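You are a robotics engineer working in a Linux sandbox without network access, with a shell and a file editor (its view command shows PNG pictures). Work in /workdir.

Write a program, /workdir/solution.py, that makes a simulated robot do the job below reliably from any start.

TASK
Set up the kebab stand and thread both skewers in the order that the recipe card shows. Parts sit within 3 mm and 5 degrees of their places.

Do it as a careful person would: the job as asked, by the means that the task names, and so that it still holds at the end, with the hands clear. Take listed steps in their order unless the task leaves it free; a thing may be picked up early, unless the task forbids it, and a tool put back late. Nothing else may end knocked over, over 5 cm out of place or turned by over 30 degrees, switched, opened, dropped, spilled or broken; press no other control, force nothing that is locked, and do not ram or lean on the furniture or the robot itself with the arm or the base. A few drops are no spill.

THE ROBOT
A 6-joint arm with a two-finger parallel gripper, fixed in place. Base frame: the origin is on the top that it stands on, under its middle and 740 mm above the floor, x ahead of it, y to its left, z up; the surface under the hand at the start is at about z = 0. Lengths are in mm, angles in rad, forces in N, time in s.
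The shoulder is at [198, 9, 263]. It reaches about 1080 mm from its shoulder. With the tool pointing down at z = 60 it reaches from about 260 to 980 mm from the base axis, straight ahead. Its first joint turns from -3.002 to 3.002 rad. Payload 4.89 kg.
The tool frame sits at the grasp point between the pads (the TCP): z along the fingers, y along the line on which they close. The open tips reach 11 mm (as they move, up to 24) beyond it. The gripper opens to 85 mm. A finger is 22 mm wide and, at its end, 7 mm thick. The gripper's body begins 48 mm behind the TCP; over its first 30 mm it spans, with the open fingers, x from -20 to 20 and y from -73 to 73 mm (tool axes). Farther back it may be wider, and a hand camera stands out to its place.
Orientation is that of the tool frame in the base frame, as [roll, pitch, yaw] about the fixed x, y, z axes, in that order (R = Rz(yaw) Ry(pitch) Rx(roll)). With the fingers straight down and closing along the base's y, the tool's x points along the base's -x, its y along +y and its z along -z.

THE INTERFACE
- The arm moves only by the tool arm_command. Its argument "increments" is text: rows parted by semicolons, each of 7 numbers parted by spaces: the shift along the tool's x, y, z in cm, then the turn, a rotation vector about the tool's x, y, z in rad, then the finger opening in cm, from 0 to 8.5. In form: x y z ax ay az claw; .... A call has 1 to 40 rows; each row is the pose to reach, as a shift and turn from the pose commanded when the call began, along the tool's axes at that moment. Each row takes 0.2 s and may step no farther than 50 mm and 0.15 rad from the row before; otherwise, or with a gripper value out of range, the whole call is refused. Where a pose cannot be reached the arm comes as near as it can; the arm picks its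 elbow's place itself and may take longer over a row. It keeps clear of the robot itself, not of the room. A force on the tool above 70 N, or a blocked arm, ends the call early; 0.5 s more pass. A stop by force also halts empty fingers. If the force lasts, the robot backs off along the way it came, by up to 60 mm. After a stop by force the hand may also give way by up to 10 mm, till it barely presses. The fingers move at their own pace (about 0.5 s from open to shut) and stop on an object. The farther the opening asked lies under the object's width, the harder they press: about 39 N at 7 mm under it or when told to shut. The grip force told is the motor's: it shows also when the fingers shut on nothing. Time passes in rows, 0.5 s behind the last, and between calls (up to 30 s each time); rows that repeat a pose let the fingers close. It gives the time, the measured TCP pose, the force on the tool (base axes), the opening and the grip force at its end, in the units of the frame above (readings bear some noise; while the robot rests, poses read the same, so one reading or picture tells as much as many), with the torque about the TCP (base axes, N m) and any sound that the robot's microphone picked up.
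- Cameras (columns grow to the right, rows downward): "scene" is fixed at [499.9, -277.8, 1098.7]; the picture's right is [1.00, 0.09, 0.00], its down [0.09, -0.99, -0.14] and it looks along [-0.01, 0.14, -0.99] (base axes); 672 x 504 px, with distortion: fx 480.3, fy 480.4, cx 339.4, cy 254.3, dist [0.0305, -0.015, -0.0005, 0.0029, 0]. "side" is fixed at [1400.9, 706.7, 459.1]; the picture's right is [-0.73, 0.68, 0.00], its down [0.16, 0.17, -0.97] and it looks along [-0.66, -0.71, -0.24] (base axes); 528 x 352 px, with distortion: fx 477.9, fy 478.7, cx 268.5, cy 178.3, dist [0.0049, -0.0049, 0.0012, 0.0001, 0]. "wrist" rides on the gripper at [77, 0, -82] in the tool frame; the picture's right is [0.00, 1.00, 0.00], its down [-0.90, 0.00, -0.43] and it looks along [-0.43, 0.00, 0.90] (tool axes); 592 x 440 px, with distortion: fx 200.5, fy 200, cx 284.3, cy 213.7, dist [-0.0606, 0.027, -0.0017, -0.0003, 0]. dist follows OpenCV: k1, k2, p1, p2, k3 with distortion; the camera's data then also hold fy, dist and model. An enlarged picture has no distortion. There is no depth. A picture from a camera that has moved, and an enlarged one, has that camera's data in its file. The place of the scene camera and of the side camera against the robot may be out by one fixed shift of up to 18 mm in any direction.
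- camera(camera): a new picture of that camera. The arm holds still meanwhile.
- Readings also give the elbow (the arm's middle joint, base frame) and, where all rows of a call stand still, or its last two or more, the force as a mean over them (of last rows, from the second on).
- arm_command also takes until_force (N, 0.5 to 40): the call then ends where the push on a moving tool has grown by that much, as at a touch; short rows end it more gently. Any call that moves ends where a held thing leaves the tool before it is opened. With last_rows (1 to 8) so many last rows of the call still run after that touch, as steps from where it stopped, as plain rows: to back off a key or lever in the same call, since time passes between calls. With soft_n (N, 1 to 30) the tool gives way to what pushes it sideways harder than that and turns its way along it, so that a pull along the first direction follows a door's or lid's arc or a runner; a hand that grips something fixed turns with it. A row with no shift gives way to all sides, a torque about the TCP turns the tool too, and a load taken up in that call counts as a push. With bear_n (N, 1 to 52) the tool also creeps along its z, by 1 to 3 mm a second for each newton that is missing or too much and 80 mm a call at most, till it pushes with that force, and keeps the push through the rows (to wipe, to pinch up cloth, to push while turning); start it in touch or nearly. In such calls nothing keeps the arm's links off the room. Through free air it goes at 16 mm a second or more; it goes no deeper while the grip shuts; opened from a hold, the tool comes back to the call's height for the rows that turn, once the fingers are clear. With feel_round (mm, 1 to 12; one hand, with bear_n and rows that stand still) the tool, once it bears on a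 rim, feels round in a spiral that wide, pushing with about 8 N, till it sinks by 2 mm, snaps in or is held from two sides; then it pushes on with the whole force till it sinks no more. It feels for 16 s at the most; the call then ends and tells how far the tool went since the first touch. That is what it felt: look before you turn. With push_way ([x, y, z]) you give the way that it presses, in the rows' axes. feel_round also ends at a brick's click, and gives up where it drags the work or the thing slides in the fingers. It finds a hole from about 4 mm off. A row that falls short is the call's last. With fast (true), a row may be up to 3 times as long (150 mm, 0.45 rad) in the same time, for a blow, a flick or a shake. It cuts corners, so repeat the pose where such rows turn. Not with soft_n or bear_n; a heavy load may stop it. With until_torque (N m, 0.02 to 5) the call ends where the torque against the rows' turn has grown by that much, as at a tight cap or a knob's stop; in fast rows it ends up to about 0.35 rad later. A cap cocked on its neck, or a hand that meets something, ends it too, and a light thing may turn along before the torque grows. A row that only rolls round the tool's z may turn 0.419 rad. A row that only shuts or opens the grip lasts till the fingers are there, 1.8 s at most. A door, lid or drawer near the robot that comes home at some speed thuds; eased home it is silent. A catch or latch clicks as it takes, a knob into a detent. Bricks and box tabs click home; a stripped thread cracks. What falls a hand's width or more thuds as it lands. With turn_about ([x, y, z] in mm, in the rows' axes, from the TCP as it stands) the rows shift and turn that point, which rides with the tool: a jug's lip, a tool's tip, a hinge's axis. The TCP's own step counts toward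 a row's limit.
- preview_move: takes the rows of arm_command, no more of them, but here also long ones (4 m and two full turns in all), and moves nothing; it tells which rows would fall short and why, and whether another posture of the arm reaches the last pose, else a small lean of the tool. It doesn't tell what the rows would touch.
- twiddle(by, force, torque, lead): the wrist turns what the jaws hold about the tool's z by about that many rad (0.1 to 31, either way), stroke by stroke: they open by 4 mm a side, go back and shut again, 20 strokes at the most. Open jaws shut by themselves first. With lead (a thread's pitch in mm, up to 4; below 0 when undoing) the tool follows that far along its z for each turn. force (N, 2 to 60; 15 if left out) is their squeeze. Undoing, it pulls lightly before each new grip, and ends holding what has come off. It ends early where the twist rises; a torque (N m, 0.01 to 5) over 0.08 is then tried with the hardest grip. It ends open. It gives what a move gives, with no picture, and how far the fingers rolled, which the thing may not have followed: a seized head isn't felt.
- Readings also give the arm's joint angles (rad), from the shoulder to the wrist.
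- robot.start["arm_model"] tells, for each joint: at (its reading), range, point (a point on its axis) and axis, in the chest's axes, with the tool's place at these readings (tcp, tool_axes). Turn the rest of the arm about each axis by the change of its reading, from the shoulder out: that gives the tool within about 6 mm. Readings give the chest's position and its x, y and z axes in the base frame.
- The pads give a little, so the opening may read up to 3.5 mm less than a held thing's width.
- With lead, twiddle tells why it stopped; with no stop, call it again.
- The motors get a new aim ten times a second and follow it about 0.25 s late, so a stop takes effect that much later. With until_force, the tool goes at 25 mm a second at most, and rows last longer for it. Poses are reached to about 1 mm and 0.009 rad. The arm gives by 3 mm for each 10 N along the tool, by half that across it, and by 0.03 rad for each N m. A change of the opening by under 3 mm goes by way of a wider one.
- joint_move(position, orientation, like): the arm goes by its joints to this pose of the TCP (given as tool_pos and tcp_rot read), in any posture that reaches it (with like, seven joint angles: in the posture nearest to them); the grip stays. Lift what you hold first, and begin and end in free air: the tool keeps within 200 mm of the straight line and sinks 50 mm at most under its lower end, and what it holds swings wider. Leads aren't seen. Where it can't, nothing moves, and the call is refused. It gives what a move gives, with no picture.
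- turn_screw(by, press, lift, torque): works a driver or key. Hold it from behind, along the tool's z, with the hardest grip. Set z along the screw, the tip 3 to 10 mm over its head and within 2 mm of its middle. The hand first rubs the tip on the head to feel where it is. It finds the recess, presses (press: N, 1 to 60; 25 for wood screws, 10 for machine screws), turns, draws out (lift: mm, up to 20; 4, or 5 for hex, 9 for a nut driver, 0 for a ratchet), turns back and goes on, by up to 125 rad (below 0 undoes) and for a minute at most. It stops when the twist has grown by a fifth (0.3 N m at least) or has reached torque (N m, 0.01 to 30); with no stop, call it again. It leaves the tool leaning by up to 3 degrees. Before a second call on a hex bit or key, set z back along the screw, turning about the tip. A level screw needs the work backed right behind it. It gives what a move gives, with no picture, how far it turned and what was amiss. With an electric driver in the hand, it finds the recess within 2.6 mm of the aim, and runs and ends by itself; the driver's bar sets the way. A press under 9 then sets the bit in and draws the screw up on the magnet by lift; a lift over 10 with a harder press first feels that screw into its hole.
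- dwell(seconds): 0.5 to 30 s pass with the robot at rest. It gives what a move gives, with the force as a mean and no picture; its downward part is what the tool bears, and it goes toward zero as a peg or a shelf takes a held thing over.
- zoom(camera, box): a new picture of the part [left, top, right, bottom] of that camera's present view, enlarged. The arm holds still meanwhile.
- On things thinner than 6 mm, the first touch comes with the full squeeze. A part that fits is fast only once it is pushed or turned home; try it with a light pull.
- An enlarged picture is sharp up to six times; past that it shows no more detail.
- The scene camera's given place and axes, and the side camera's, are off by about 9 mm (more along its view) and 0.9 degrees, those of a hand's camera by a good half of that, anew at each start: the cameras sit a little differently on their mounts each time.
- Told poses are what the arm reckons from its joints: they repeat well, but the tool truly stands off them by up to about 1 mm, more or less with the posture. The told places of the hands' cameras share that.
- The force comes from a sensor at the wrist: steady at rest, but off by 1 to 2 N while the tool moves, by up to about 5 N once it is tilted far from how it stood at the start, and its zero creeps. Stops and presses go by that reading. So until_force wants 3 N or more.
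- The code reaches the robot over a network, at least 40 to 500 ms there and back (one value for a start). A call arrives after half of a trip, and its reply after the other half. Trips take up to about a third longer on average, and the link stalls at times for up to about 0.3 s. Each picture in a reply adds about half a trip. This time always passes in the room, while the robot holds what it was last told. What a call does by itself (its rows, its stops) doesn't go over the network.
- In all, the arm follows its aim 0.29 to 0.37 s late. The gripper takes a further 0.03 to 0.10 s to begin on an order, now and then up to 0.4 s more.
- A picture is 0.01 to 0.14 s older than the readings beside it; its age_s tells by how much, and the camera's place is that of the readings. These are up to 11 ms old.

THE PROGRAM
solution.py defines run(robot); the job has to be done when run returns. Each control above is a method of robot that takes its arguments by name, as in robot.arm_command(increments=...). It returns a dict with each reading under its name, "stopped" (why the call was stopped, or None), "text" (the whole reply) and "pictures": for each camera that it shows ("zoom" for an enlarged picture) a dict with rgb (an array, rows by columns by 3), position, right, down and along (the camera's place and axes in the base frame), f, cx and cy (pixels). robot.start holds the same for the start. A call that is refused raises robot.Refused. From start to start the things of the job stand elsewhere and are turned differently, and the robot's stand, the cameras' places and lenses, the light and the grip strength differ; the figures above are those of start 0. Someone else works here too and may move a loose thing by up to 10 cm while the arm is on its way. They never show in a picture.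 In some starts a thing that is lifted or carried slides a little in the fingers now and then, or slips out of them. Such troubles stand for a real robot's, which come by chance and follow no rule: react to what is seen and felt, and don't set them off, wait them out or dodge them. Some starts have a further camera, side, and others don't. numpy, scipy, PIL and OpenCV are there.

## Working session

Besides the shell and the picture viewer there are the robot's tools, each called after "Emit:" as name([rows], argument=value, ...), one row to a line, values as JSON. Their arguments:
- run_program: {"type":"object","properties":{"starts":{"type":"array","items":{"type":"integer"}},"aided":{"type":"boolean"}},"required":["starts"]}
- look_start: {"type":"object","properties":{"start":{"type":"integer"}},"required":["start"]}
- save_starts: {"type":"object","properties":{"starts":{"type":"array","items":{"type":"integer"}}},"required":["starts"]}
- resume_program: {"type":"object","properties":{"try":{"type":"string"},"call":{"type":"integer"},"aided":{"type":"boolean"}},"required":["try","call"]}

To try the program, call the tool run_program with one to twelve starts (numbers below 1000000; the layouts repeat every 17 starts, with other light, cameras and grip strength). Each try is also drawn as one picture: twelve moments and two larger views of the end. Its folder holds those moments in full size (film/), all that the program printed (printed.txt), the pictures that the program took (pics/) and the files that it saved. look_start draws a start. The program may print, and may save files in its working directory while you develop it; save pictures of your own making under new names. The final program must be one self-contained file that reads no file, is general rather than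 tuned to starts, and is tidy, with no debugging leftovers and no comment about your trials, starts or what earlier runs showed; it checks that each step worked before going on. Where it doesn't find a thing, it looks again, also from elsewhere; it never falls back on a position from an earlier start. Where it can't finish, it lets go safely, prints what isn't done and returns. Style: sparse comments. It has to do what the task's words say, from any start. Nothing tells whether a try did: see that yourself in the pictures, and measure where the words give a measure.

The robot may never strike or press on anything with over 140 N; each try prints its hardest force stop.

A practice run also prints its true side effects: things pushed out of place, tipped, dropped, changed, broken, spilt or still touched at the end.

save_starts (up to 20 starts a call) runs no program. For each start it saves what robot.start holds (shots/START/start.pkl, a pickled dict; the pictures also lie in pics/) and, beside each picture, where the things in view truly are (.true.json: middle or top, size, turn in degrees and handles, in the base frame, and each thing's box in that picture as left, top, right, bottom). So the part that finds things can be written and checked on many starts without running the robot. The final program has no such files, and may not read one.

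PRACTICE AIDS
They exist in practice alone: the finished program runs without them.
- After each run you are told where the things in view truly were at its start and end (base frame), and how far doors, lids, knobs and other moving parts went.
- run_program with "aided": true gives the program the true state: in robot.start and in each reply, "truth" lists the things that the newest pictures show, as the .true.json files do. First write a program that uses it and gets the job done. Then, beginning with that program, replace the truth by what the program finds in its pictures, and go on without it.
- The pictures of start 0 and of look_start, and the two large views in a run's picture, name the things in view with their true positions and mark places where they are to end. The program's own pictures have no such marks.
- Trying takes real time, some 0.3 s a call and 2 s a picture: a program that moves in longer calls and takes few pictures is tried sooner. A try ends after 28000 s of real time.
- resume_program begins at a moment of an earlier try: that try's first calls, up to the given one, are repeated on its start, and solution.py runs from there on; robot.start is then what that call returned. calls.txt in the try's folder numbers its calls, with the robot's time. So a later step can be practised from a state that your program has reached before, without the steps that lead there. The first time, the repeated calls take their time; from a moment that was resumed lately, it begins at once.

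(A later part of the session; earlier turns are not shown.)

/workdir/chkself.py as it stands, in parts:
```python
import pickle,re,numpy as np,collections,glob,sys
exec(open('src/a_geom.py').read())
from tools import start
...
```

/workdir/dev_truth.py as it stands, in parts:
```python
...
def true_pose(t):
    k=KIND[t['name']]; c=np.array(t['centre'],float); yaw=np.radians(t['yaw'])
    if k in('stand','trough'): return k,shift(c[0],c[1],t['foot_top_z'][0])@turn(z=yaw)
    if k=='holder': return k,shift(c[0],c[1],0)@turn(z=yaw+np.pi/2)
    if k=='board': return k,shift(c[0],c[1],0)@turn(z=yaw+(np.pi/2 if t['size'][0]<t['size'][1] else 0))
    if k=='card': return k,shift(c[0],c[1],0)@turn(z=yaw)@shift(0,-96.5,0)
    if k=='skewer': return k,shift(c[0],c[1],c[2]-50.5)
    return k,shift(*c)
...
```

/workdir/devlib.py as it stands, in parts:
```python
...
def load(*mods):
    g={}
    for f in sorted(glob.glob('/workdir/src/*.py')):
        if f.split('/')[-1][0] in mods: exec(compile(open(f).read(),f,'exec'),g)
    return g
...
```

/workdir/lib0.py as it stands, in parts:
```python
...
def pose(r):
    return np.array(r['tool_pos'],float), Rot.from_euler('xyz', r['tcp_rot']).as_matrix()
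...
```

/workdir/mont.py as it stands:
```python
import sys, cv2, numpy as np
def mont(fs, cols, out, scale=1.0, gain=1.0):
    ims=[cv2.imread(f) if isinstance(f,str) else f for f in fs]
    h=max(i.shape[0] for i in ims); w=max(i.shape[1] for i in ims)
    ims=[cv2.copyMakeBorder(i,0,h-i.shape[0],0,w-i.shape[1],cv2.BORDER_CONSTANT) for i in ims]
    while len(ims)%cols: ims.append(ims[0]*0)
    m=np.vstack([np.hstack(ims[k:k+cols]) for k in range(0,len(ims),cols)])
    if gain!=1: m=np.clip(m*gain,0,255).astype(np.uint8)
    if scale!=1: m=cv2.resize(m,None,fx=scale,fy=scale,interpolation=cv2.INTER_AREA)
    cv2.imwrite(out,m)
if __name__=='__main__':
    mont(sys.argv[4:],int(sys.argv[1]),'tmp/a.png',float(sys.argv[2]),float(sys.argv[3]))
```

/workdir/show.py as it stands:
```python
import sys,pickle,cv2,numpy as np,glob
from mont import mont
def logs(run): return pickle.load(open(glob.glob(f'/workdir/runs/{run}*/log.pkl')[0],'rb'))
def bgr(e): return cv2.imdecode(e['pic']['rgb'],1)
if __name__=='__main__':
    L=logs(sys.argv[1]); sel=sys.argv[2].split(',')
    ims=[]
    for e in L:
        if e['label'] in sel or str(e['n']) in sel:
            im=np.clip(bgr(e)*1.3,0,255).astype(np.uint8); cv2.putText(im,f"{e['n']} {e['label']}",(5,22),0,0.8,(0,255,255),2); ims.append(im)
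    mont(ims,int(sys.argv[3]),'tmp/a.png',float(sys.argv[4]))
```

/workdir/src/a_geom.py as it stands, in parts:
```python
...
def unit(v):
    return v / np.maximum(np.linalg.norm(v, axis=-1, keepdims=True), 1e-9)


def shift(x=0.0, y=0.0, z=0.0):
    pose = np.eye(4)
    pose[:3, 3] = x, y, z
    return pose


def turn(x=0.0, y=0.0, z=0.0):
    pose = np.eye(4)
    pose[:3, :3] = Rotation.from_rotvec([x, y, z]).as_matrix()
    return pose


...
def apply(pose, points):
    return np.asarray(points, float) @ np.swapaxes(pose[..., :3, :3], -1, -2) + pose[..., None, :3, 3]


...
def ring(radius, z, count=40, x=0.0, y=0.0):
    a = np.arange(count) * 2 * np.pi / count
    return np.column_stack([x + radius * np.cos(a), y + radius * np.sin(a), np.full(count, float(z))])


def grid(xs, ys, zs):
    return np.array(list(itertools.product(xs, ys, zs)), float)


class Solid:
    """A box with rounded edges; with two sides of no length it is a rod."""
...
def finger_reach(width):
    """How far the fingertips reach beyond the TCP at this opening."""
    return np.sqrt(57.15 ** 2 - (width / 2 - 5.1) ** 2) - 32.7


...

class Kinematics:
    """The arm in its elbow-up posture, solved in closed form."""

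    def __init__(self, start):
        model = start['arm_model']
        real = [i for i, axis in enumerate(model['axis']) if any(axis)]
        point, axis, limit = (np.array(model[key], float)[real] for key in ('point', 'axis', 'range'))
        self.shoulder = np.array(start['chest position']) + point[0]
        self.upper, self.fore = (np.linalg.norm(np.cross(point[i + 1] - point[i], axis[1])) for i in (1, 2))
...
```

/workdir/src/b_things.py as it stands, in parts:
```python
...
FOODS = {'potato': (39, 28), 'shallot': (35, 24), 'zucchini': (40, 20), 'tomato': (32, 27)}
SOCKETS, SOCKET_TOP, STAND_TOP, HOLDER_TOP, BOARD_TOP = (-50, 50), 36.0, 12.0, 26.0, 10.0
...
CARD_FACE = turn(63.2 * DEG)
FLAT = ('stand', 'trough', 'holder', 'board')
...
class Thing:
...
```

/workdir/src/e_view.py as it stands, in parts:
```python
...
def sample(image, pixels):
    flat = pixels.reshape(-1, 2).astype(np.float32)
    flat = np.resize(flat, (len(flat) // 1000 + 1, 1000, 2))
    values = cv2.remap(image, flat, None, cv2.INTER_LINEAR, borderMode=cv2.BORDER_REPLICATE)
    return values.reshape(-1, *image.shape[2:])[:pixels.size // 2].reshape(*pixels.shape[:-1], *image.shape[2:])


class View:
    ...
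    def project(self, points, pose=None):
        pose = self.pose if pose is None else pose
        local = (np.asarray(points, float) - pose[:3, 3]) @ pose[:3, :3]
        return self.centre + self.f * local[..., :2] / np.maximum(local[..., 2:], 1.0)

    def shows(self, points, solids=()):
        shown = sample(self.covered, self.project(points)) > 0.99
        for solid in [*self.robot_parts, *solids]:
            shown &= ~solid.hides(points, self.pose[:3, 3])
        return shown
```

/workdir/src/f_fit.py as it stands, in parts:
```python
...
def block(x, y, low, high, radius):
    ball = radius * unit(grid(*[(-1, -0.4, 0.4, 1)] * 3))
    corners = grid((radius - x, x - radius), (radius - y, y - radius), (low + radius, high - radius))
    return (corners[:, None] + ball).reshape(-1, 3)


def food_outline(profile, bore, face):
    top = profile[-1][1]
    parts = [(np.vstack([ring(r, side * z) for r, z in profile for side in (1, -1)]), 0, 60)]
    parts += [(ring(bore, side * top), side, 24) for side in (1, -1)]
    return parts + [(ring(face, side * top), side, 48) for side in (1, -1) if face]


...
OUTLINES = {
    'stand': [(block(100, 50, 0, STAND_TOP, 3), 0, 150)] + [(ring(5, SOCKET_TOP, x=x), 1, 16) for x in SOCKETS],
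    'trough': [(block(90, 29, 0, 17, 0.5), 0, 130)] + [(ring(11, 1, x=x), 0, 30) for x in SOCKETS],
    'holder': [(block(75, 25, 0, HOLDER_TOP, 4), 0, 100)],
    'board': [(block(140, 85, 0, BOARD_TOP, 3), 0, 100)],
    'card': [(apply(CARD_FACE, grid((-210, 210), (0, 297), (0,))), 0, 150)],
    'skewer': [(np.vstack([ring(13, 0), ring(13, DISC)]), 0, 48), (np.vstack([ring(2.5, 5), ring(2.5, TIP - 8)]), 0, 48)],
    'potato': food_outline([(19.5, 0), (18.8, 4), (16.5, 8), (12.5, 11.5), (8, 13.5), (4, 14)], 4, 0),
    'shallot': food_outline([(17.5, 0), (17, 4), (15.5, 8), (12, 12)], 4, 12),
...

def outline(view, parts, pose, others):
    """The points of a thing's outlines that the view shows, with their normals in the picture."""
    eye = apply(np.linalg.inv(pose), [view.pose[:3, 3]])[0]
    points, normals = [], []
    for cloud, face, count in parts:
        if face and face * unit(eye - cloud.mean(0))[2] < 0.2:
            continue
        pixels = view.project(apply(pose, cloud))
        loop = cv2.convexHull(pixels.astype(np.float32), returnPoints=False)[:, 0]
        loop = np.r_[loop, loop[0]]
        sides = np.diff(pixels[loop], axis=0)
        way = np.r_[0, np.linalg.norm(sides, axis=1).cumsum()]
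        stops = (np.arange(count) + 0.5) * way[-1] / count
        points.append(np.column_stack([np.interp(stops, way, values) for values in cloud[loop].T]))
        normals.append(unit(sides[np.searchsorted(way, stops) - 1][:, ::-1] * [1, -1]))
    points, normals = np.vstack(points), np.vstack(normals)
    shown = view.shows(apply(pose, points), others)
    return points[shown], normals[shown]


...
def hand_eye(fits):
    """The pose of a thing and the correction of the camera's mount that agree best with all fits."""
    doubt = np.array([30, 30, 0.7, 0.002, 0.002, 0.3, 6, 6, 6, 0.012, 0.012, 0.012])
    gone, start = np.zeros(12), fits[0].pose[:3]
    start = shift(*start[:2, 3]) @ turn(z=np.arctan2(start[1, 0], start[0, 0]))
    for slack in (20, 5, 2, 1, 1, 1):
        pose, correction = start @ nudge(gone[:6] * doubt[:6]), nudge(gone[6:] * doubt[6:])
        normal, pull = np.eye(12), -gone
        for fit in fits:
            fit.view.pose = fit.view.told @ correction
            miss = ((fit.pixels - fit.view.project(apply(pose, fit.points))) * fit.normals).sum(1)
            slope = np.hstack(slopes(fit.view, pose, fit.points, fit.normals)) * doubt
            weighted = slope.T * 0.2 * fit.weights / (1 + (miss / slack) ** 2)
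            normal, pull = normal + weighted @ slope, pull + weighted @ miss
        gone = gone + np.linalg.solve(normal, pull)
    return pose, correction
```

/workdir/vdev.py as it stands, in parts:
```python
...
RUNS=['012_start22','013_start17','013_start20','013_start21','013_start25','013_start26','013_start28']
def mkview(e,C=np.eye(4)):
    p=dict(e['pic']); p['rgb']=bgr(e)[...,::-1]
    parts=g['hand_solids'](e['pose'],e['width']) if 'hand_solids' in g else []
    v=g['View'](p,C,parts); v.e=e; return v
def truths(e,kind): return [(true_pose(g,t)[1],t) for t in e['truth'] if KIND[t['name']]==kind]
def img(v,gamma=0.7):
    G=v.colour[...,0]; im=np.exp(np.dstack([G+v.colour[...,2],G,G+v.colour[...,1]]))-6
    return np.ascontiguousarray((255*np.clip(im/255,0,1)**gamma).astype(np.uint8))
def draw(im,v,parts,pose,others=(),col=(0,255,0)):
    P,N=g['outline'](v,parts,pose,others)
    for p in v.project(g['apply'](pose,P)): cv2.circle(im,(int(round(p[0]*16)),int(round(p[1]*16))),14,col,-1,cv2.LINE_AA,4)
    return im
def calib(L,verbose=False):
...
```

```bash
cd /workdir && sed -i 's/0.002, 0.002, 0.3, 6, 6, 6, 0.012/0.002, 0.002, 0.3, 6, 6, 12, 0.012/' src/f_fit.py && cat > tmp/t1.py <<'E'
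import sys; sys.path.insert(0,'/workdir')
from vdev import *
LL=[logs(r) for r in RUNS]
for r,grow,bore in [(3,0,4.5),(2,0,4.5),(4,0,4.5),(3,0.3,4.5),(3,-0.3,4.5),(4,0.3,4.5),(3,0,4.2)]:
    OUTLINES['stand']=[(block(100+grow,50+grow,0,12,r),0,150)]+[(ring(bore,36,x=x),1,16) for x in SOCKETS]
    R=[];Z=[];M=[]
    for L in LL:
        S,C,fits=calib(L); Z.append((S[2,3],C[2,3]))
        for f in fits:
            miss=((f.pixels-f.view.project(apply(S,f.points)))*f.normals).sum(1); k=f.weights>.5; sock=f.points[:,2]>30
            R.append(np.sqrt((miss[k&~sock]**2).mean())); M.append((miss[k&~sock&(abs(f.points[:,1])>46)].mean(),miss[k&~sock&(abs(f.points[:,0])>96)].mean(),miss[k&sock].mean()))
    M=np.array(M).reshape(7,4,3)
    print(r,grow,bore,'rms %.3f'%np.mean(R),'far',M[:,::2].mean((0,1)),'near',M[:,1::2].mean((0,1)),'z',np.array(Z)[:,0],'Cz',np.array(Z)[:,1])
E
python tmp/t1.py
```

```text
3 0 4.5 rms 0.414 far [-0.05 -0.14 -0.49] near [ 0.04 -0.03 -0.49] z [-1.18 -0.11 -0.44 -0.2   0.43 -1.12 -0.67] Cz [ -0.75  -7.83  -1.22 -11.14   1.37  -1.37  13.56]
2 0 4.5 rms 0.482 far [-0.2  -0.11 -0.46] near [-0.09  0.06 -0.47] z [-1.51 -0.18 -0.59 -0.12  0.35 -1.43 -0.87] Cz [ -1.44  -8.82  -2.18 -12.29   0.39  -2.12  12.86]
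4 0 4.5 rms 0.402 far [ 0.09 -0.18 -0.49] near [ 0.16 -0.14 -0.52] z [-0.85 -0.09 -0.2  -0.25  0.5  -0.79 -0.35] Cz [-0.11 -6.73 -0.27 -9.95  2.42 -0.59 14.22]
3 0.3 4.5 rms 0.433 far [-0.26 -0.11 -0.46] near [-0.08  0.13 -0.46] z [-1.26 -0.07 -0.41 -0.06  0.51 -1.13 -0.7 ] Cz [ -1.72  -8.86  -2.26 -12.27   0.33  -2.29  12.67]
3 -0.3 4.5 rms 0.458 far [ 0.16 -0.17 -0.49] near [ 0.17 -0.19 -0.53] z [-1.11 -0.18 -0.45 -0.34  0.35 -1.12 -0.56] Cz [  0.26  -6.77  -0.19 -10.01   2.43  -0.41  14.47]
4 0.3 4.5 rms 0.372 far [-0.11 -0.14 -0.49] near [ 0.04  0.03 -0.5 ] z [-0.95 -0.01 -0.2  -0.12  0.59 -0.78 -0.49] Cz [ -1.06  -7.83  -1.31 -11.1    1.33  -1.55  13.36]
3 0 4.2 rms 0.419 far [-0.05 -0.14  0.05] near [ 0.04 -0.03 -0.  ] z [-1.14 -0.12 -0.5  -0.22  0.43 -1.2  -0.68] Cz [ -0.82  -7.82  -1.16 -11.09   1.39  -1.31  13.58]
```

```bash
cd /workdir && python - <<'E'
s=open('src/f_fit.py').read()
s=s.replace("block(100, 50, 0, STAND_TOP, 3), 0, 150)] + [(ring(5, SOCKET_TOP","block(100.2, 50.2, 0, STAND_TOP, 4), 0, 150)] + [(ring(4.2, SOCKET_TOP")
open('src/f_fit.py','w').write(s)
s=open('src/a_geom.py').read()
s=s.replace('''class Kinematics:''','''def hand_solids(pose, width):
    """The parts of the hand that hide things from its camera."""
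    tip, gap = finger_reach(width), width / 2
    solids = [Solid(pose @ shift(0, 0, -85), (22, 45, 38))]
    for side in (1, -1):
        knuckle = turn(side * np.arctan2(gap - 5.1, tip + 32.7)) 
        solids += [Solid(pose @ shift(0, side * (gap + 4), tip - 19), (11.5, 4.5, 19.5)),
                   Solid(pose @ shift(0, side * (gap + 11), tip - 32), (9, 5, 22)),
                   Solid(pose @ shift(0, side * (gap + 27), tip - 55), (14, 22, 12)),
                   Solid(pose @ shift(0, side * (gap / 2 + 33), tip / 2 - 62), (20, gap / 2 + 26, tip / 2 + 18))]
    return solids


class Kinematics:''').replace("        knuckle = turn(side * np.arctan2(gap - 5.1, tip + 32.7)) \n","")
open('src/a_geom.py','w').write(s)
E
cat > tmp/t2.py <<'E'
import sys; sys.path.insert(0,'/workdir')
from vdev import *
ims=[]
for r in ['013_start21','013_start28']:
    L=logs(r); S,C,_=calib(L)
    for e in [[e for e in L if e['label']==l][k] for l,k in (('survey',0),('hoverwide',1),('hoverwide',3),('align',0),('held',4),('align',1))]:
        v=mkview(e,C); im=img(v,0.55)
        uv=np.stack(np.meshgrid(np.arange(592),np.arange(440)),-1).reshape(-1,2)
        P=apply(v.pose,np.c_[(uv-v.centre)/v.f,np.ones(len(uv))]*400)
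        m=(~v.shows(P)).reshape(440,592).astype(np.uint8)
        im[cv2.morphologyEx(m,cv2.MORPH_GRADIENT,np.ones((2,2)))>0]=(0,255,0)
        ims.append(im)
mont(ims,3,'tmp/a.png',1.0)
E
python tmp/t2.py
```

```text
Traceback (most recent call last):
  File "/workdir/tmp/t2.py", line 11, in <module>
    im[cv2.morphologyEx(m,cv2.MORPH_GRADIENT,np.ones((2,2)))>0]=(0,255,0)
    ~~^^^^^^^^^^^^^^^^^^^^^^^^^^^^^^^^^^^^^^^^^^^^^^^^^^^^^^^^^
IndexError: boolean index did not match indexed array along axis 0; size of axis is 444 but size of corresponding boolean axis is 440
```

View /workdir/tmp/a.png

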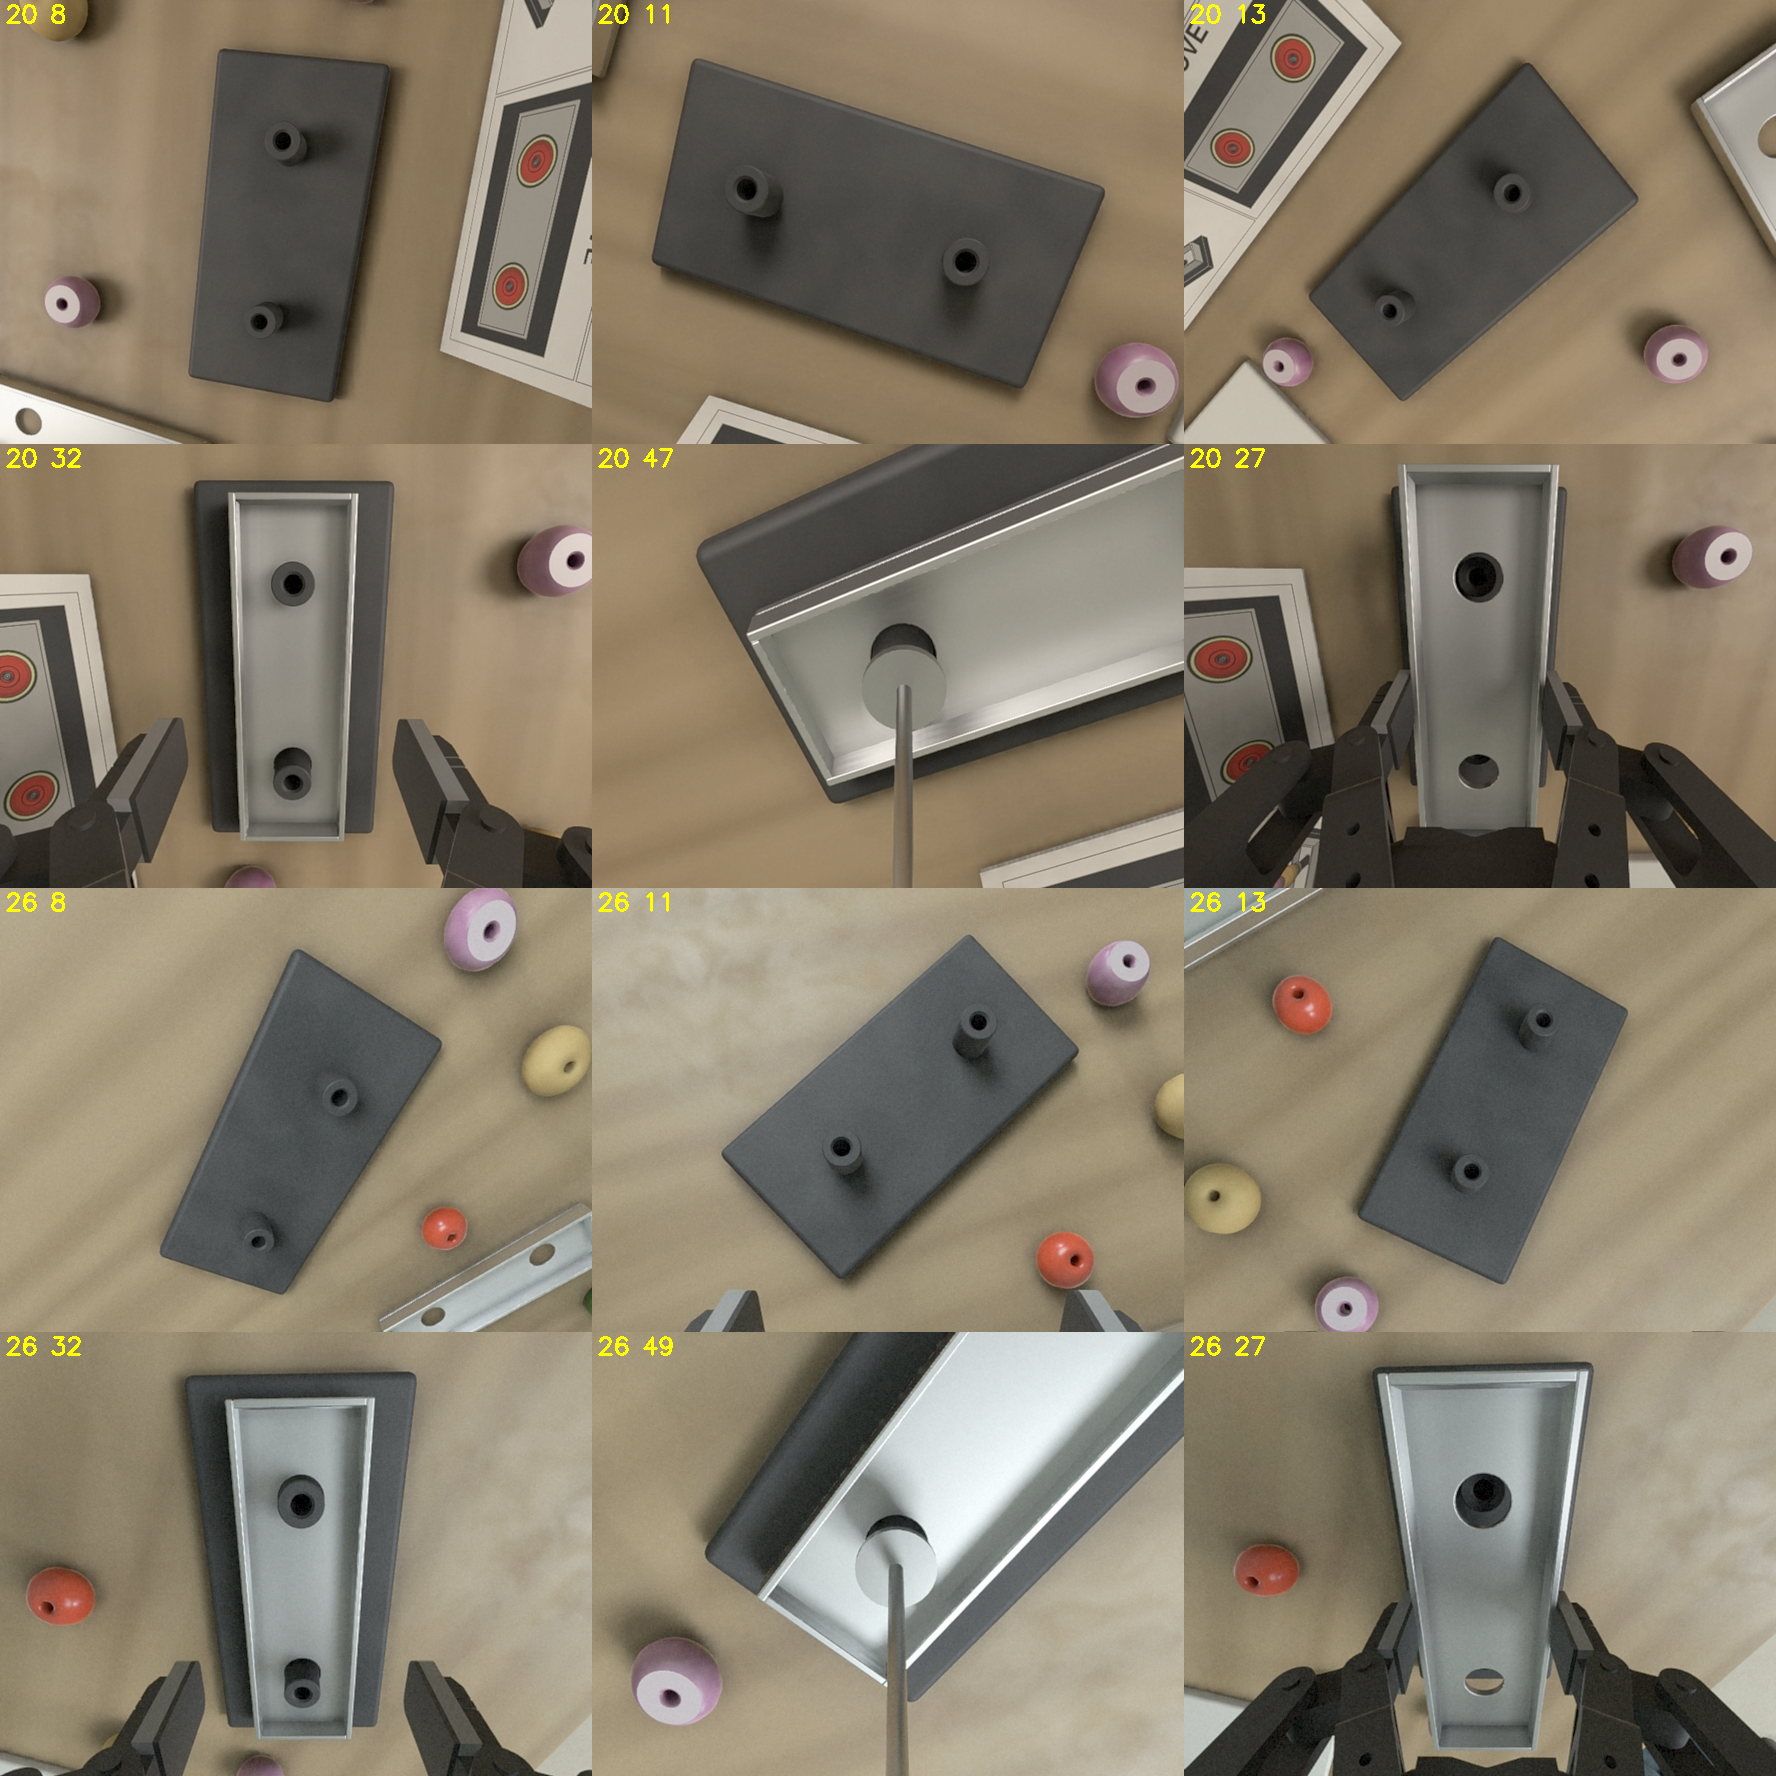

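```bash
cd /workdir && sed -i 's/np.arange(592),np.arange(440)/np.arange(v.size[0]),np.arange(v.size[1])/; s/reshape(440,592)/reshape(v.size[::-1])/; s/mont(ims,3,.tmp\/a.png.,1.0)/mont(ims,4,"tmp\/a.png",0.7)/' tmp/t2.py && rm tmp/a.png && python tmp/t2.py
```

```text
(no output)
```

View /workdir/tmp/a.png

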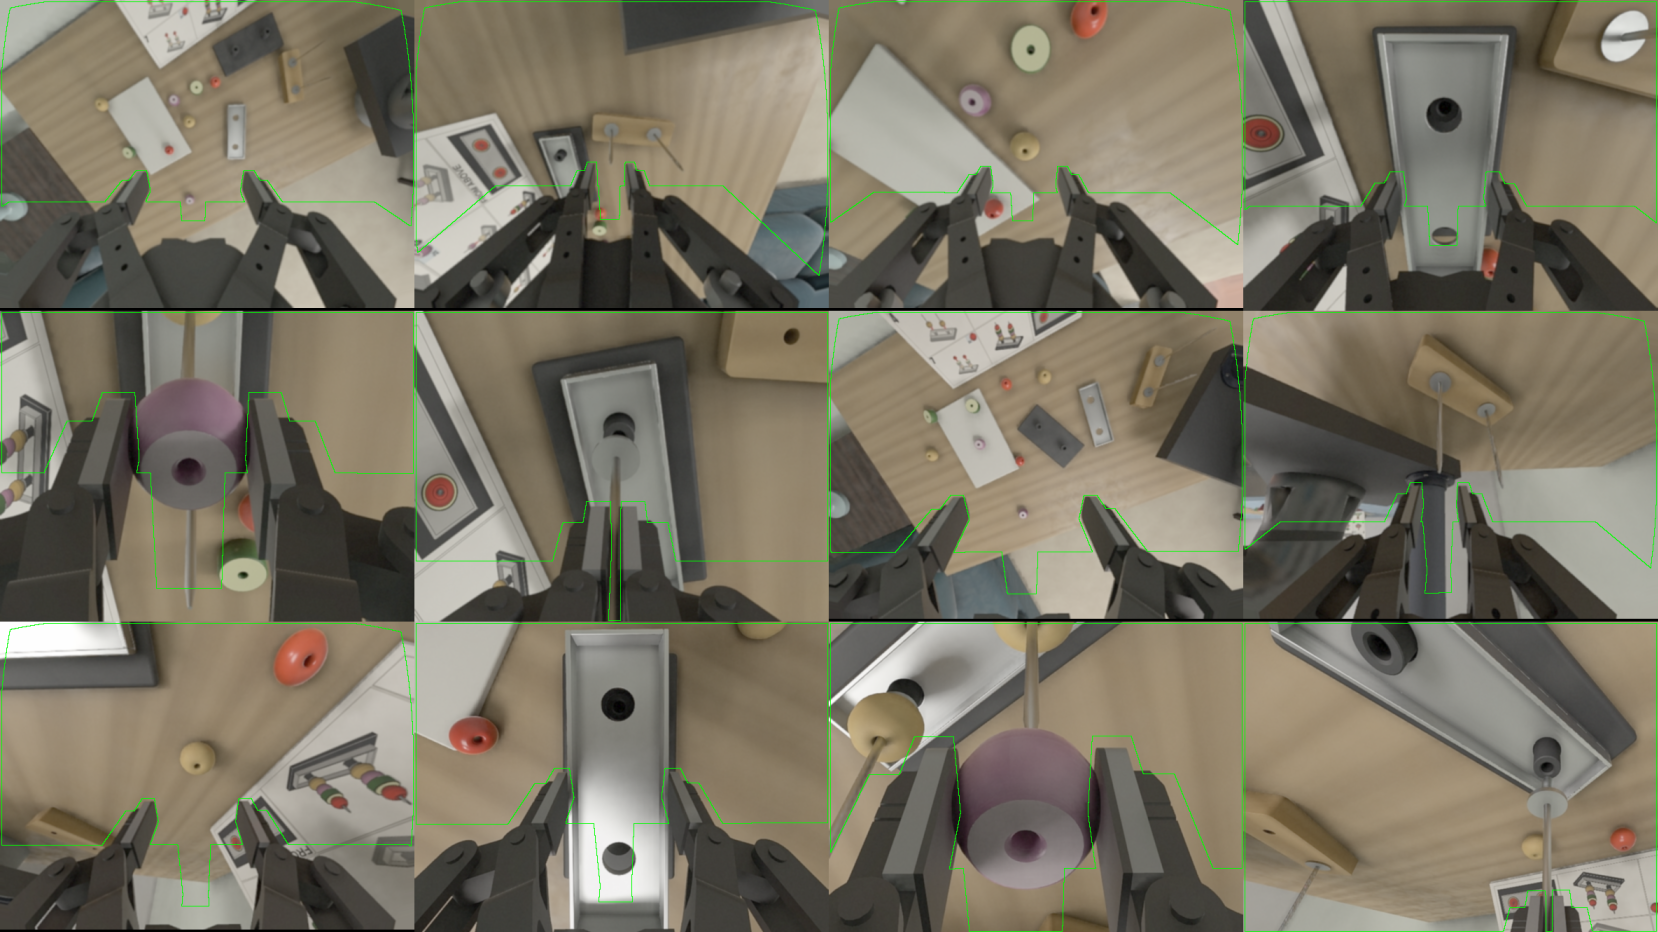

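```bash
cd /workdir && python - <<'E'
s=open('src/a_geom.py').read()
a=s.index("    solids = [Solid(pose @ shift(0, 0, -85)"); b=s.index("    return solids\n")
s=s[:a]+'''    solids = [Solid(pose @ shift(0, 0, -85), (22, 75, 38))]
    for side in (1, -1):
        solids += [Solid(pose @ shift(0, side * (gap + 4), tip - 19), (11.5, 4.5, 19.5)),
                   Solid(pose @ shift(0, side * (gap + 11), tip - 32), (9, 5, 22)),
                   Solid(pose @ shift(0, side * (gap + 24), tip - 70), (18, 24, 25))]
'''+s[b:]
open('src/a_geom.py','w').write(s)
E
cat > tmp/t3.py <<'E'
import sys; sys.path.insert(0,'/workdir')
from vdev import *
cal={}
for r in RUNS:
    L=logs(r); S,C,_=calib(L); cal[r]=(S,C)
pickle.dump(cal,open('tmp/cal.pkl','wb'))
E
python tmp/t3.py
cat > tmp/t4.py <<'E'
import sys; sys.path.insert(0,'/workdir')
from vdev import *
cal=pickle.load(open('tmp/cal.pkl','rb'))
ims={k:[] for k in FOODS}
for r in RUNS:
    L=logs(r); S,C=cal[r]
    for e in L:
        if e['label'] in('hover','held') and e['target'][0] in FOODS:
            k,P=e['target']; P,t=min(truths(e,k),key=lambda a:np.linalg.norm(a[0][:3,3]-P[:3,3]))
            if t['tilt']%180>2 and t['tilt']%180<178: continue
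            v=mkview(e,C); f=Fit(v,OUTLINES[k],P,(2,2,1,.02,.02,0))
            im=draw(img(v),v,OUTLINES[k],f.pose); c=v.project(f.pose[None,:3,3])[0]; s=27*v.f/np.linalg.norm(v.pose[:3,3]-P[:3,3])
            im=cv2.resize(cv2.getRectSubPix(im,(int(2*s),int(2*s)),tuple(c)),(260,260))
            cv2.putText(im,'%s %d %.2f'%(r[-2:],e['n'],f.score),(3,16),0,0.55,(0,255,255),1); ims[k].append(im)
mont(sum([ims[k][:14] for k in FOODS],[]),7,'tmp/a.png')
E
python tmp/t4.py
```

```text
(no output)
```

View /workdir/tmp/a.png

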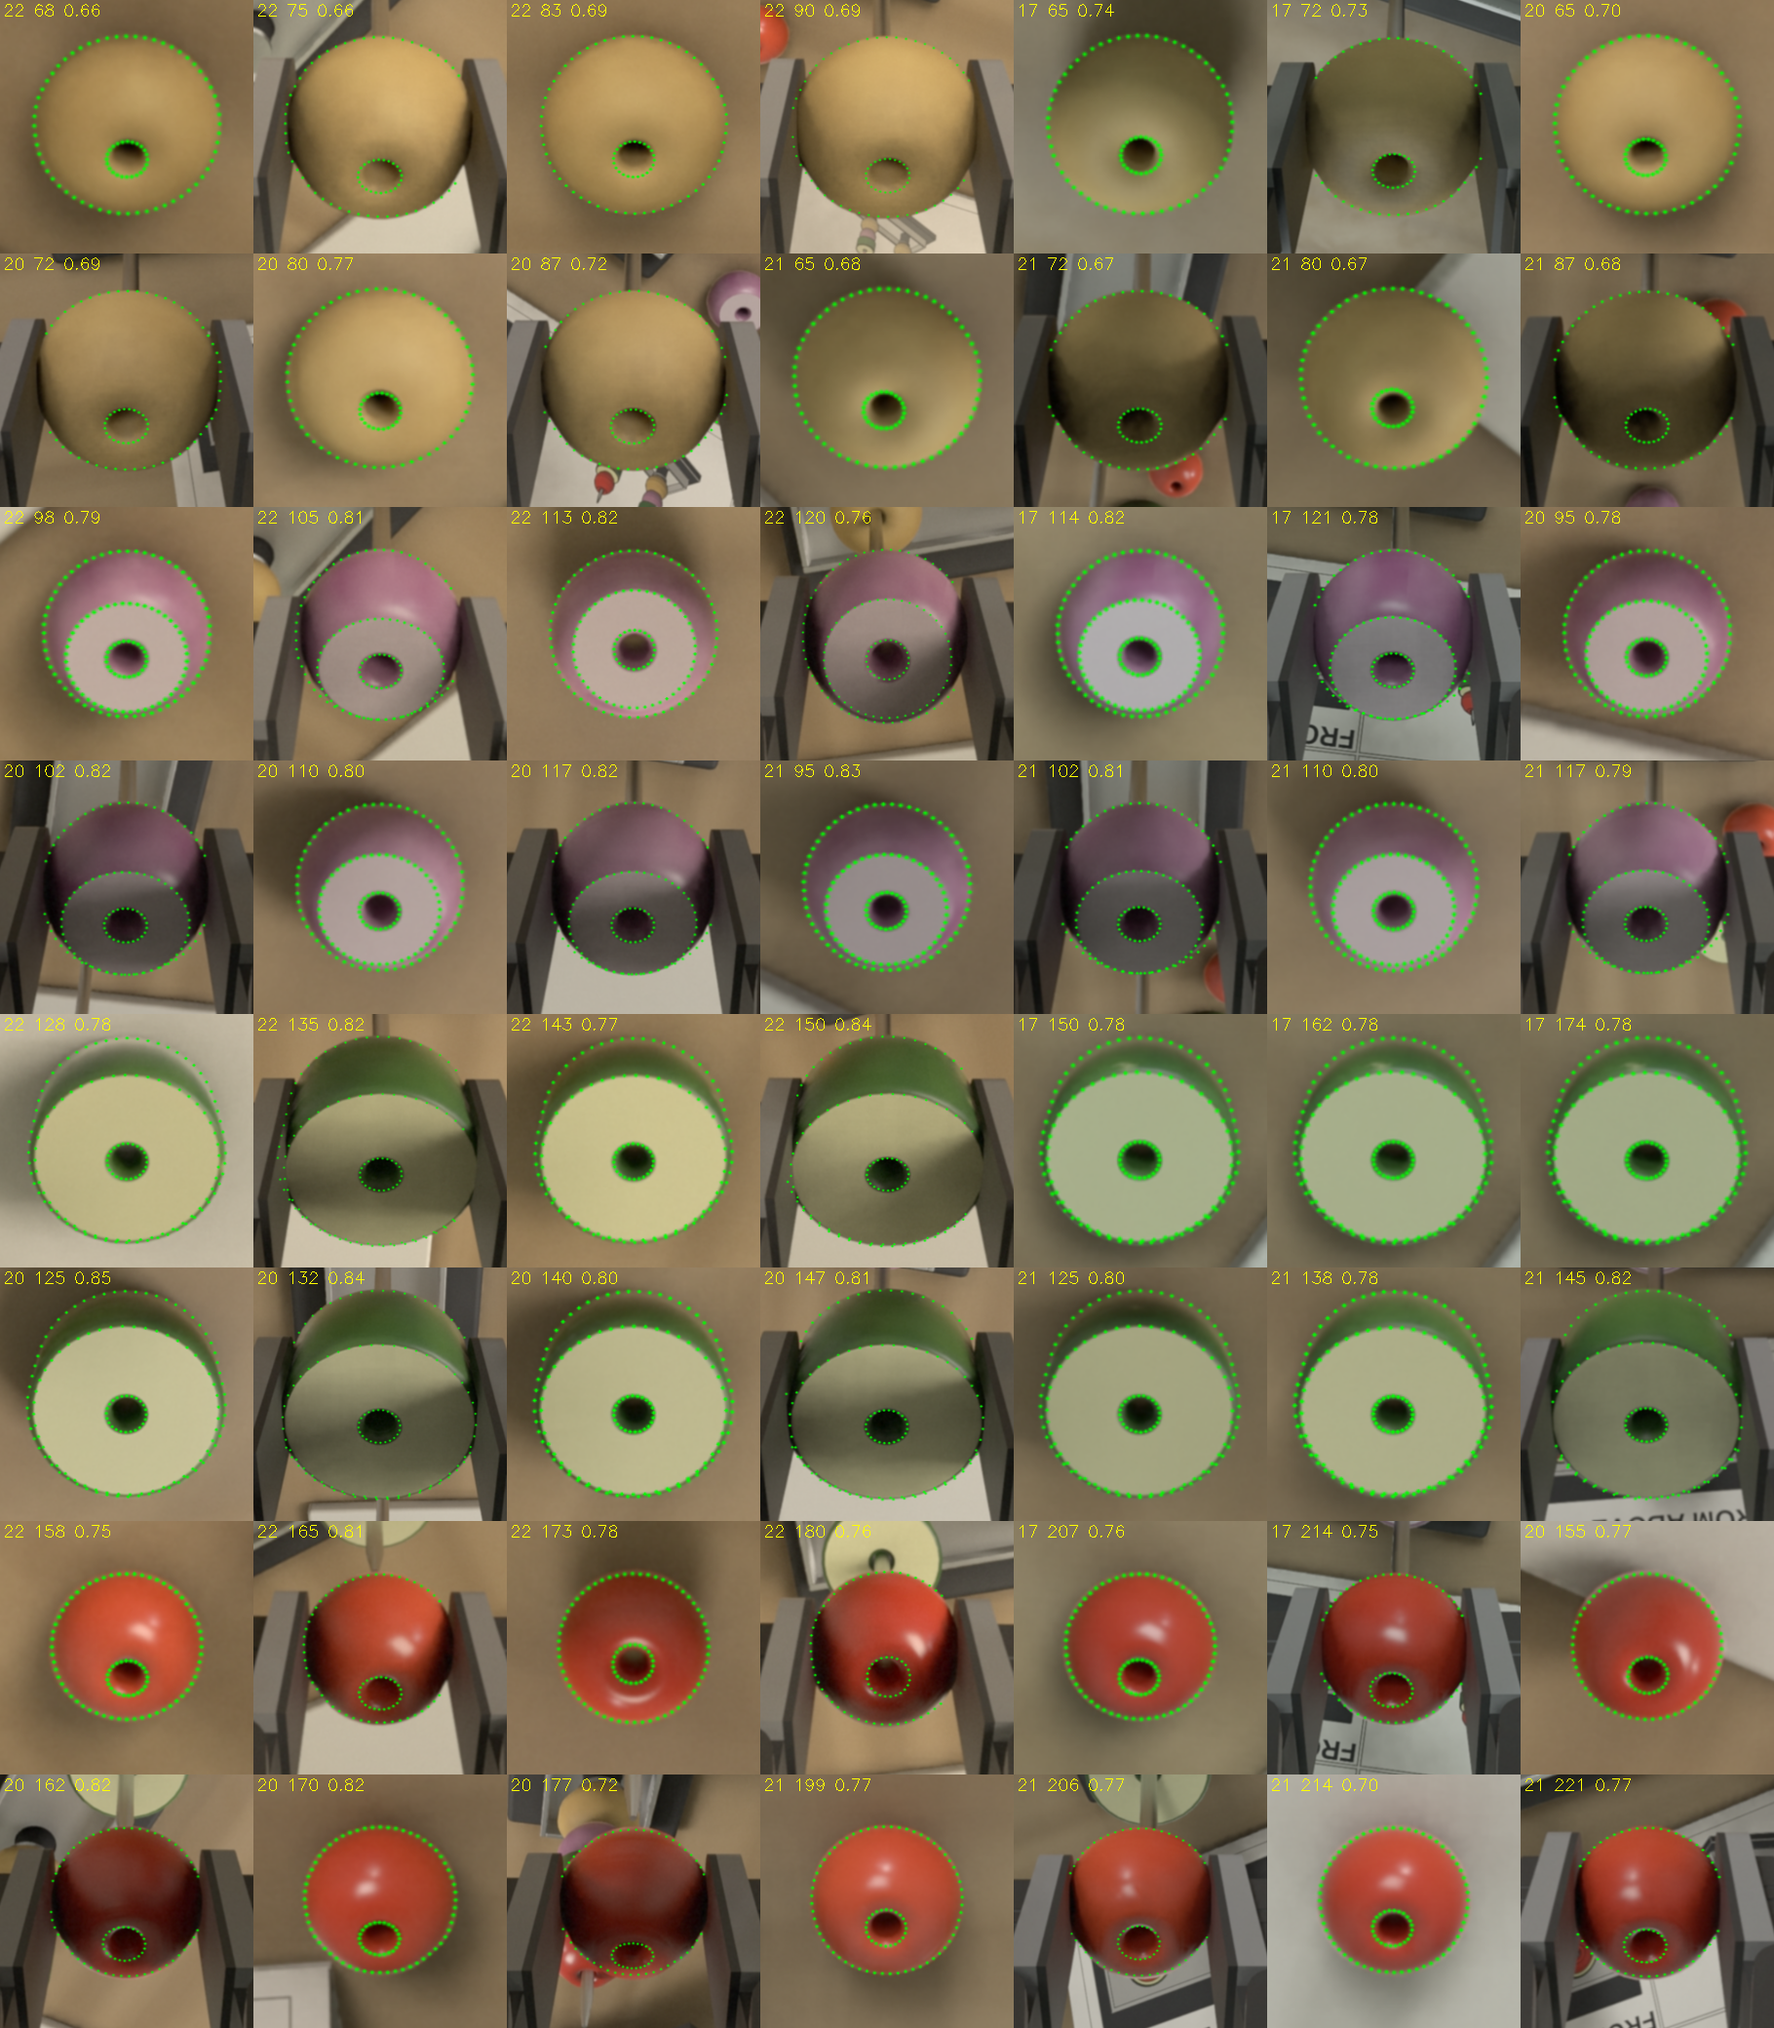

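```bash
cd /workdir && cat > tmp/t5.py <<'E'
import sys; sys.path.insert(0,'/workdir')
from vdev import *
from scipy.optimize import least_squares
cal=pickle.load(open('tmp/cal.pkl','rb'))
data={k:[] for k in FOODS}
for r in RUNS:
    L=logs(r); S,C=cal[r]
    for e in L:
        if e['label'] in('hover','held') and e['target'][0] in FOODS:
            k,P=e['target']; P,t=min(truths(e,k),key=lambda a:np.linalg.norm(a[0][:3,3]-P[:3,3]))
            if t['tilt']%180>0: continue
            if e['label']=='hover': P[2,3]=FOODS[k][1]/2+(10 if P[2,3]>FOODS[k][1]/2+5 else 0)+S[2,3]
            else: P=e['pose']@e['hold']
            data[k].append((r,e['n'],e['label'],mkview(e,C),P))
prof={'potato': ([(19.5, 0), (18.8, 4), (16.5, 8), (12.5, 11.5), (8, 13.5), (4, 14)], 4, 0),
    'shallot': ([(17.5, 0), (17, 4), (15.5, 8), (12, 12)], 4, 12),
    'zucchini': ([(20, 0), (20, 8), (19, 10)], 4, 18.5),
    'tomato': ([(16, 0), (15.3, 4), (13, 8), (9, 11.7), (4.5, 13.5)], 4, 0)}
for k in FOODS:
    rows=[]
    for r,n,lab,v,P in data[k]:
        f=Fit(v,OUTLINES[k],P,(2,2,0.01 if lab=='hover' else 0.5,.001,.001,0))
        mm=np.linalg.norm(v.pose[:3,3]-P[:3,3])/v.f
        miss=((f.pixels-v.project(apply(f.pose,f.points)))*f.normals).sum(1)*mm
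        rad=np.hypot(*f.points[:,:2].T)
        rows+=[(lab=='held',a,z,m,ny) for a,z,m,w,ny in zip(rad,f.points[:,2],miss,f.weights,f.normals[:,1]) if w>.5]
    R=np.array(rows); print(k,len(data[k]))
    for held in (0,1):
        Q=R[R[:,0]==held]; top=FOODS[k][1]/2
        hole=Q[:,1]<4.1; face=(abs(Q[:,1]-prof[k][2])<.1)&(Q[:,2]>top-.01)
        sil=Q[~hole&~face]
        print('  held',held,'hole up %.2f down %.2f side %.2f'%tuple(np.median(Q[hole&c,3]) for c in (Q[:,4]<-.6,Q[:,4]>.6,abs(Q[:,4])<.6)),
          ('face up %.2f down %.2f side %.2f'%tuple(np.median(Q[face&c,3]) for c in (Q[:,4]<-.6,Q[:,4]>.6,abs(Q[:,4])<.6))) if face.any() else '')
        print('     sil',' '.join('%d:%.2f(%d)'%(z,np.median(sil[abs(sil[:,2]-z)<=1,3]),(abs(sil[:,2]-z)<=1).sum()) for z in range(-12,14,2) if (abs(sil[:,2]-z)<=1).sum()>5))
E
python tmp/t5.py
```

```text
potato 21
  held 0 hole up -0.37 down -0.19 side -0.24 
     sil -4:0.28(211) 0:0.25(215) 4:0.20(245) 8:0.32(74)
  held 1 hole up 0.01 down -0.10 side -0.06 
     sil -8:0.14(37) -4:0.06(101) -2:-0.03(8) 0:0.08(38) 4:-0.04(51) 6:-0.23(8) 8:0.15(90) 12:0.07(13)
shallot 26
  held 0 hole up -0.02 down 0.24 side 0.29 face up 0.37 down 0.27 side 0.38
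     sil -4:0.04(251) -2:0.22(15) 0:0.23(168) 2:0.28(15) 4:0.12(182) 8:0.01(196)
  held 1 hole up 0.10 down 0.16 side 0.23 face up 0.29 down 0.23 side 0.02
     sil -8:-0.00(128) -6:-0.18(10) -4:-0.09(105) -2:-0.09(13) 0:-0.20(28) 4:-0.21(25) 8:-0.13(113) 10:0.06(9) 12:0.17(8)
zucchini 23
  held 0 hole up 0.07 down 0.38 side 0.26 face up 0.20 down 0.34 side 0.31
     sil -8:0.19(269) -6:-0.41(8) -4:-0.34(11) -2:-0.31(11) 0:-0.13(6) 2:-0.16(12) 4:-0.11(16) 8:0.02(290) 10:0.00(163)
  held 1 hole up 0.05 down 0.17 side 0.20 face up 0.05 down 0.19 side -0.03
     sil -10:0.17(64) -8:0.02(115) -4:0.01(6) 4:-0.01(6) 8:-0.34(13) 10:-0.11(171)
tomato 16
  held 0 hole up 0.05 down 0.16 side -0.03 
     sil -4:-0.13(187) 0:-0.03(187) 4:-0.15(255) 8:-0.19(12)
  held 1 hole up -0.04 down -0.07 side -0.04 
     sil -8:0.04(6) -4:0.02(86) -2:-0.02(6) 0:-0.06(18) 4:-0.15(40) 8:0.12(58)
```

```bash
cd /workdir && python - <<'E'
s=open('src/f_fit.py').read()
a=s.index("    'potato': food_outline"); b=s.index("}\n\n\ndef outline")
s=s[:a]+'''    'potato': food_outline([(19.7, 0), (19, 4), (16.7, 8), (12.6, 11.5), (8, 13.5), (4, 14)], 3.9, 0),
    'shallot': food_outline([(17.6, 0), (17, 4), (15.5, 8), (12.2, 12)], 4.15, 12.2),
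    'zucchini': food_outline([(20, 0), (20, 8), (19, 10)], 4.15, 18.7),
    'tomato': food_outline([(16, 0), (15.2, 4), (13, 8), (9, 11.7), (4.5, 13.5)], 4, 0),
'''+s[b:]
open('src/f_fit.py','w').write(s)
E
cat > tmp/t6.py <<'E'
import sys; sys.path.insert(0,'/workdir')
from vdev import *
cal=pickle.load(open('tmp/cal.pkl','rb'))
st={}
for r in RUNS:
    L=logs(r); S,C=cal[r]
    v=mkview(L[0],C); P=grid(np.arange(-400,400,10),np.arange(-300,300,10),[0])+np.mean([t['centre'] for t in L[0]['truth']],0)*[1,1,0]
    c=sample(v.colour,v.project(P[v.shows(P)])); wood=np.median(c,0)
    for s in (.15,.08,.05): wood=np.median(c[np.linalg.norm(c[:,1:]-wood[1:],axis=1)<s],0)
    print(r,wood)
    for e in L[:60]:
        if e['label'] not in('survey','hoverwide','calibwide'): continue
        v=mkview(e,C); TT=[true_pose(g,t)+(t,) for t in e['truth']]
        for k,T,t in TT:
            if t['tilt']%180>3 and k!='card' or (T[2,3]>30) or (k=='trough' and T[2,3]>5): continue
            oth=[s for k2,T2,_ in TT if T2 is not T and k2 not in FLAT for s in Thing(k2,T2).solids()]
            parts={'stand':[('stand',grid(range(-90,91,20),(-40,-25,25,40),[12]))],'trough':[('trough',grid((-80,-25,0,25,80),(-18,0,18),[3]))],
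              'board':[('board',grid(range(-120,121,40),(-70,0,70),[10])),('wood',grid(range(-120,121,40),(-100,100),[0]))],'holder':[('holder',grid((-65,-15,0,15,65),(-15,0,15),[26]))],
              'card':[('card',apply(CARD_FACE,grid((-200,200),range(20,280,30),[0])))],'skewer':[('disc',ring(8,3,8))]}.get(k)
            if parts is None:
                h=FOODS[k][1]/2; parts=[(k+' top',ring(9,h-(k in('potato','tomato'))*2,8))]
                d=unit((v.pose[:3,3]-T[:3,3]))
                if d[2]<.85: parts.append((k+' side',unit(d*[1,1,0])[None]*FOODS[k][0]/2))
            for name,Q in parts:
                Q=apply(T,Q); Q=Q[v.shows(Q,oth)]
                if len(Q): st.setdefault(name,[]).append(sample(v.colour,v.project(Q))-wood)
for k,c in sorted(st.items()):
    c=np.vstack(c); p=np.percentile(c,[2,10,50,90,98],axis=0); print('%-14s %5d'%(k,len(c)),'L',p[:,0],'a',p[:,1],'b',p[:,2])
E
python tmp/t6.py
```

```text
012_start22 [ 4.57  0.25 -0.44]
013_start17 [ 4.5   0.11 -0.32]
013_start20 [ 4.57  0.22 -0.37]
013_start21 [ 4.44  0.17 -0.34]
013_start25 [ 4.67  0.14 -0.31]
013_start26 [ 4.63  0.12 -0.29]
013_start28 [ 4.45  0.19 -0.34]
board           1215 L [0.33 0.48 0.58 0.64 0.69] a [-0.17 -0.17 -0.17 -0.16 -0.16] b [0.23 0.24 0.25 0.26 0.27]
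card             445 L [0.19 0.34 0.54 0.68 0.74] a [-0.16 -0.16 -0.15 -0.14 -0.13] b [0.23 0.24 0.25 0.26 0.27]
disc             562 L [-0.83 -0.66 -0.36 -0.04  0.43] a [-0.2  -0.19 -0.17 -0.11 -0.04] b [0.07 0.17 0.24 0.29 0.31]
holder           409 L [-0.56 -0.46 -0.19  0.08  0.18] a [0.02 0.03 0.05 0.07 0.08] b [-0.24 -0.18 -0.13 -0.08 -0.03]
potato side       34 L [-0.72 -0.64 -0.2   0.17  0.27] a [-0.01  0.02  0.04  0.09  0.12] b [-0.31 -0.28 -0.2  -0.13 -0.08]
potato top       603 L [-0.07  0.03  0.17  0.3   0.38] a [-0.    0.01  0.02  0.03  0.03] b [-0.23 -0.21 -0.18 -0.13 -0.09]
shallot side      50 L [-1.11 -0.9  -0.64 -0.27 -0.22] a [0.07 0.1  0.18 0.26 0.27] b [0.26 0.28 0.36 0.52 0.54]
shallot top      689 L [0.12 0.2  0.37 0.51 0.59] a [-0.11 -0.09 -0.07 -0.03  0.01] b [0.26 0.3  0.33 0.36 0.39]
stand           2573 L [-1.68 -1.25 -0.77 -0.04  0.18] a [-0.21 -0.19 -0.18 -0.16 -0.13] b [0.2  0.24 0.29 0.31 0.32]
tomato side       60 L [-1.35 -1.25 -0.92 -0.58 -0.39] a [0.34 0.55 0.79 1.03 1.09] b [-0.24 -0.18 -0.07  0.11  0.14]
tomato top       950 L [-1.01 -0.85 -0.54 -0.15  0.2 ] a [0.12 0.34 0.75 0.94 1.02] b [-0.09 -0.04  0.03  0.16  0.24]
trough           506 L [-0.19 -0.01  0.31  0.84  0.99] a [-0.21 -0.19 -0.18 -0.17 -0.12] b [0.2  0.25 0.29 0.31 0.34]
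wood             766 L [-0.31 -0.17 -0.01  0.11  0.26] a [-0.05 -0.02  0.    0.02  0.02] b [-0.03 -0.02  0.    0.04  0.13]
zucchini side     51 L [-1.22 -1.18 -0.68 -0.39 -0.3 ] a [-0.58 -0.53 -0.41 -0.25 -0.07] b [-0.61 -0.5  -0.39 -0.24 -0.12]
zucchini top     755 L [0.26 0.4  0.51 0.59 0.72] a [-0.19 -0.18 -0.18 -0.17 -0.16] b [0.   0.01 0.02 0.04 0.14]
```

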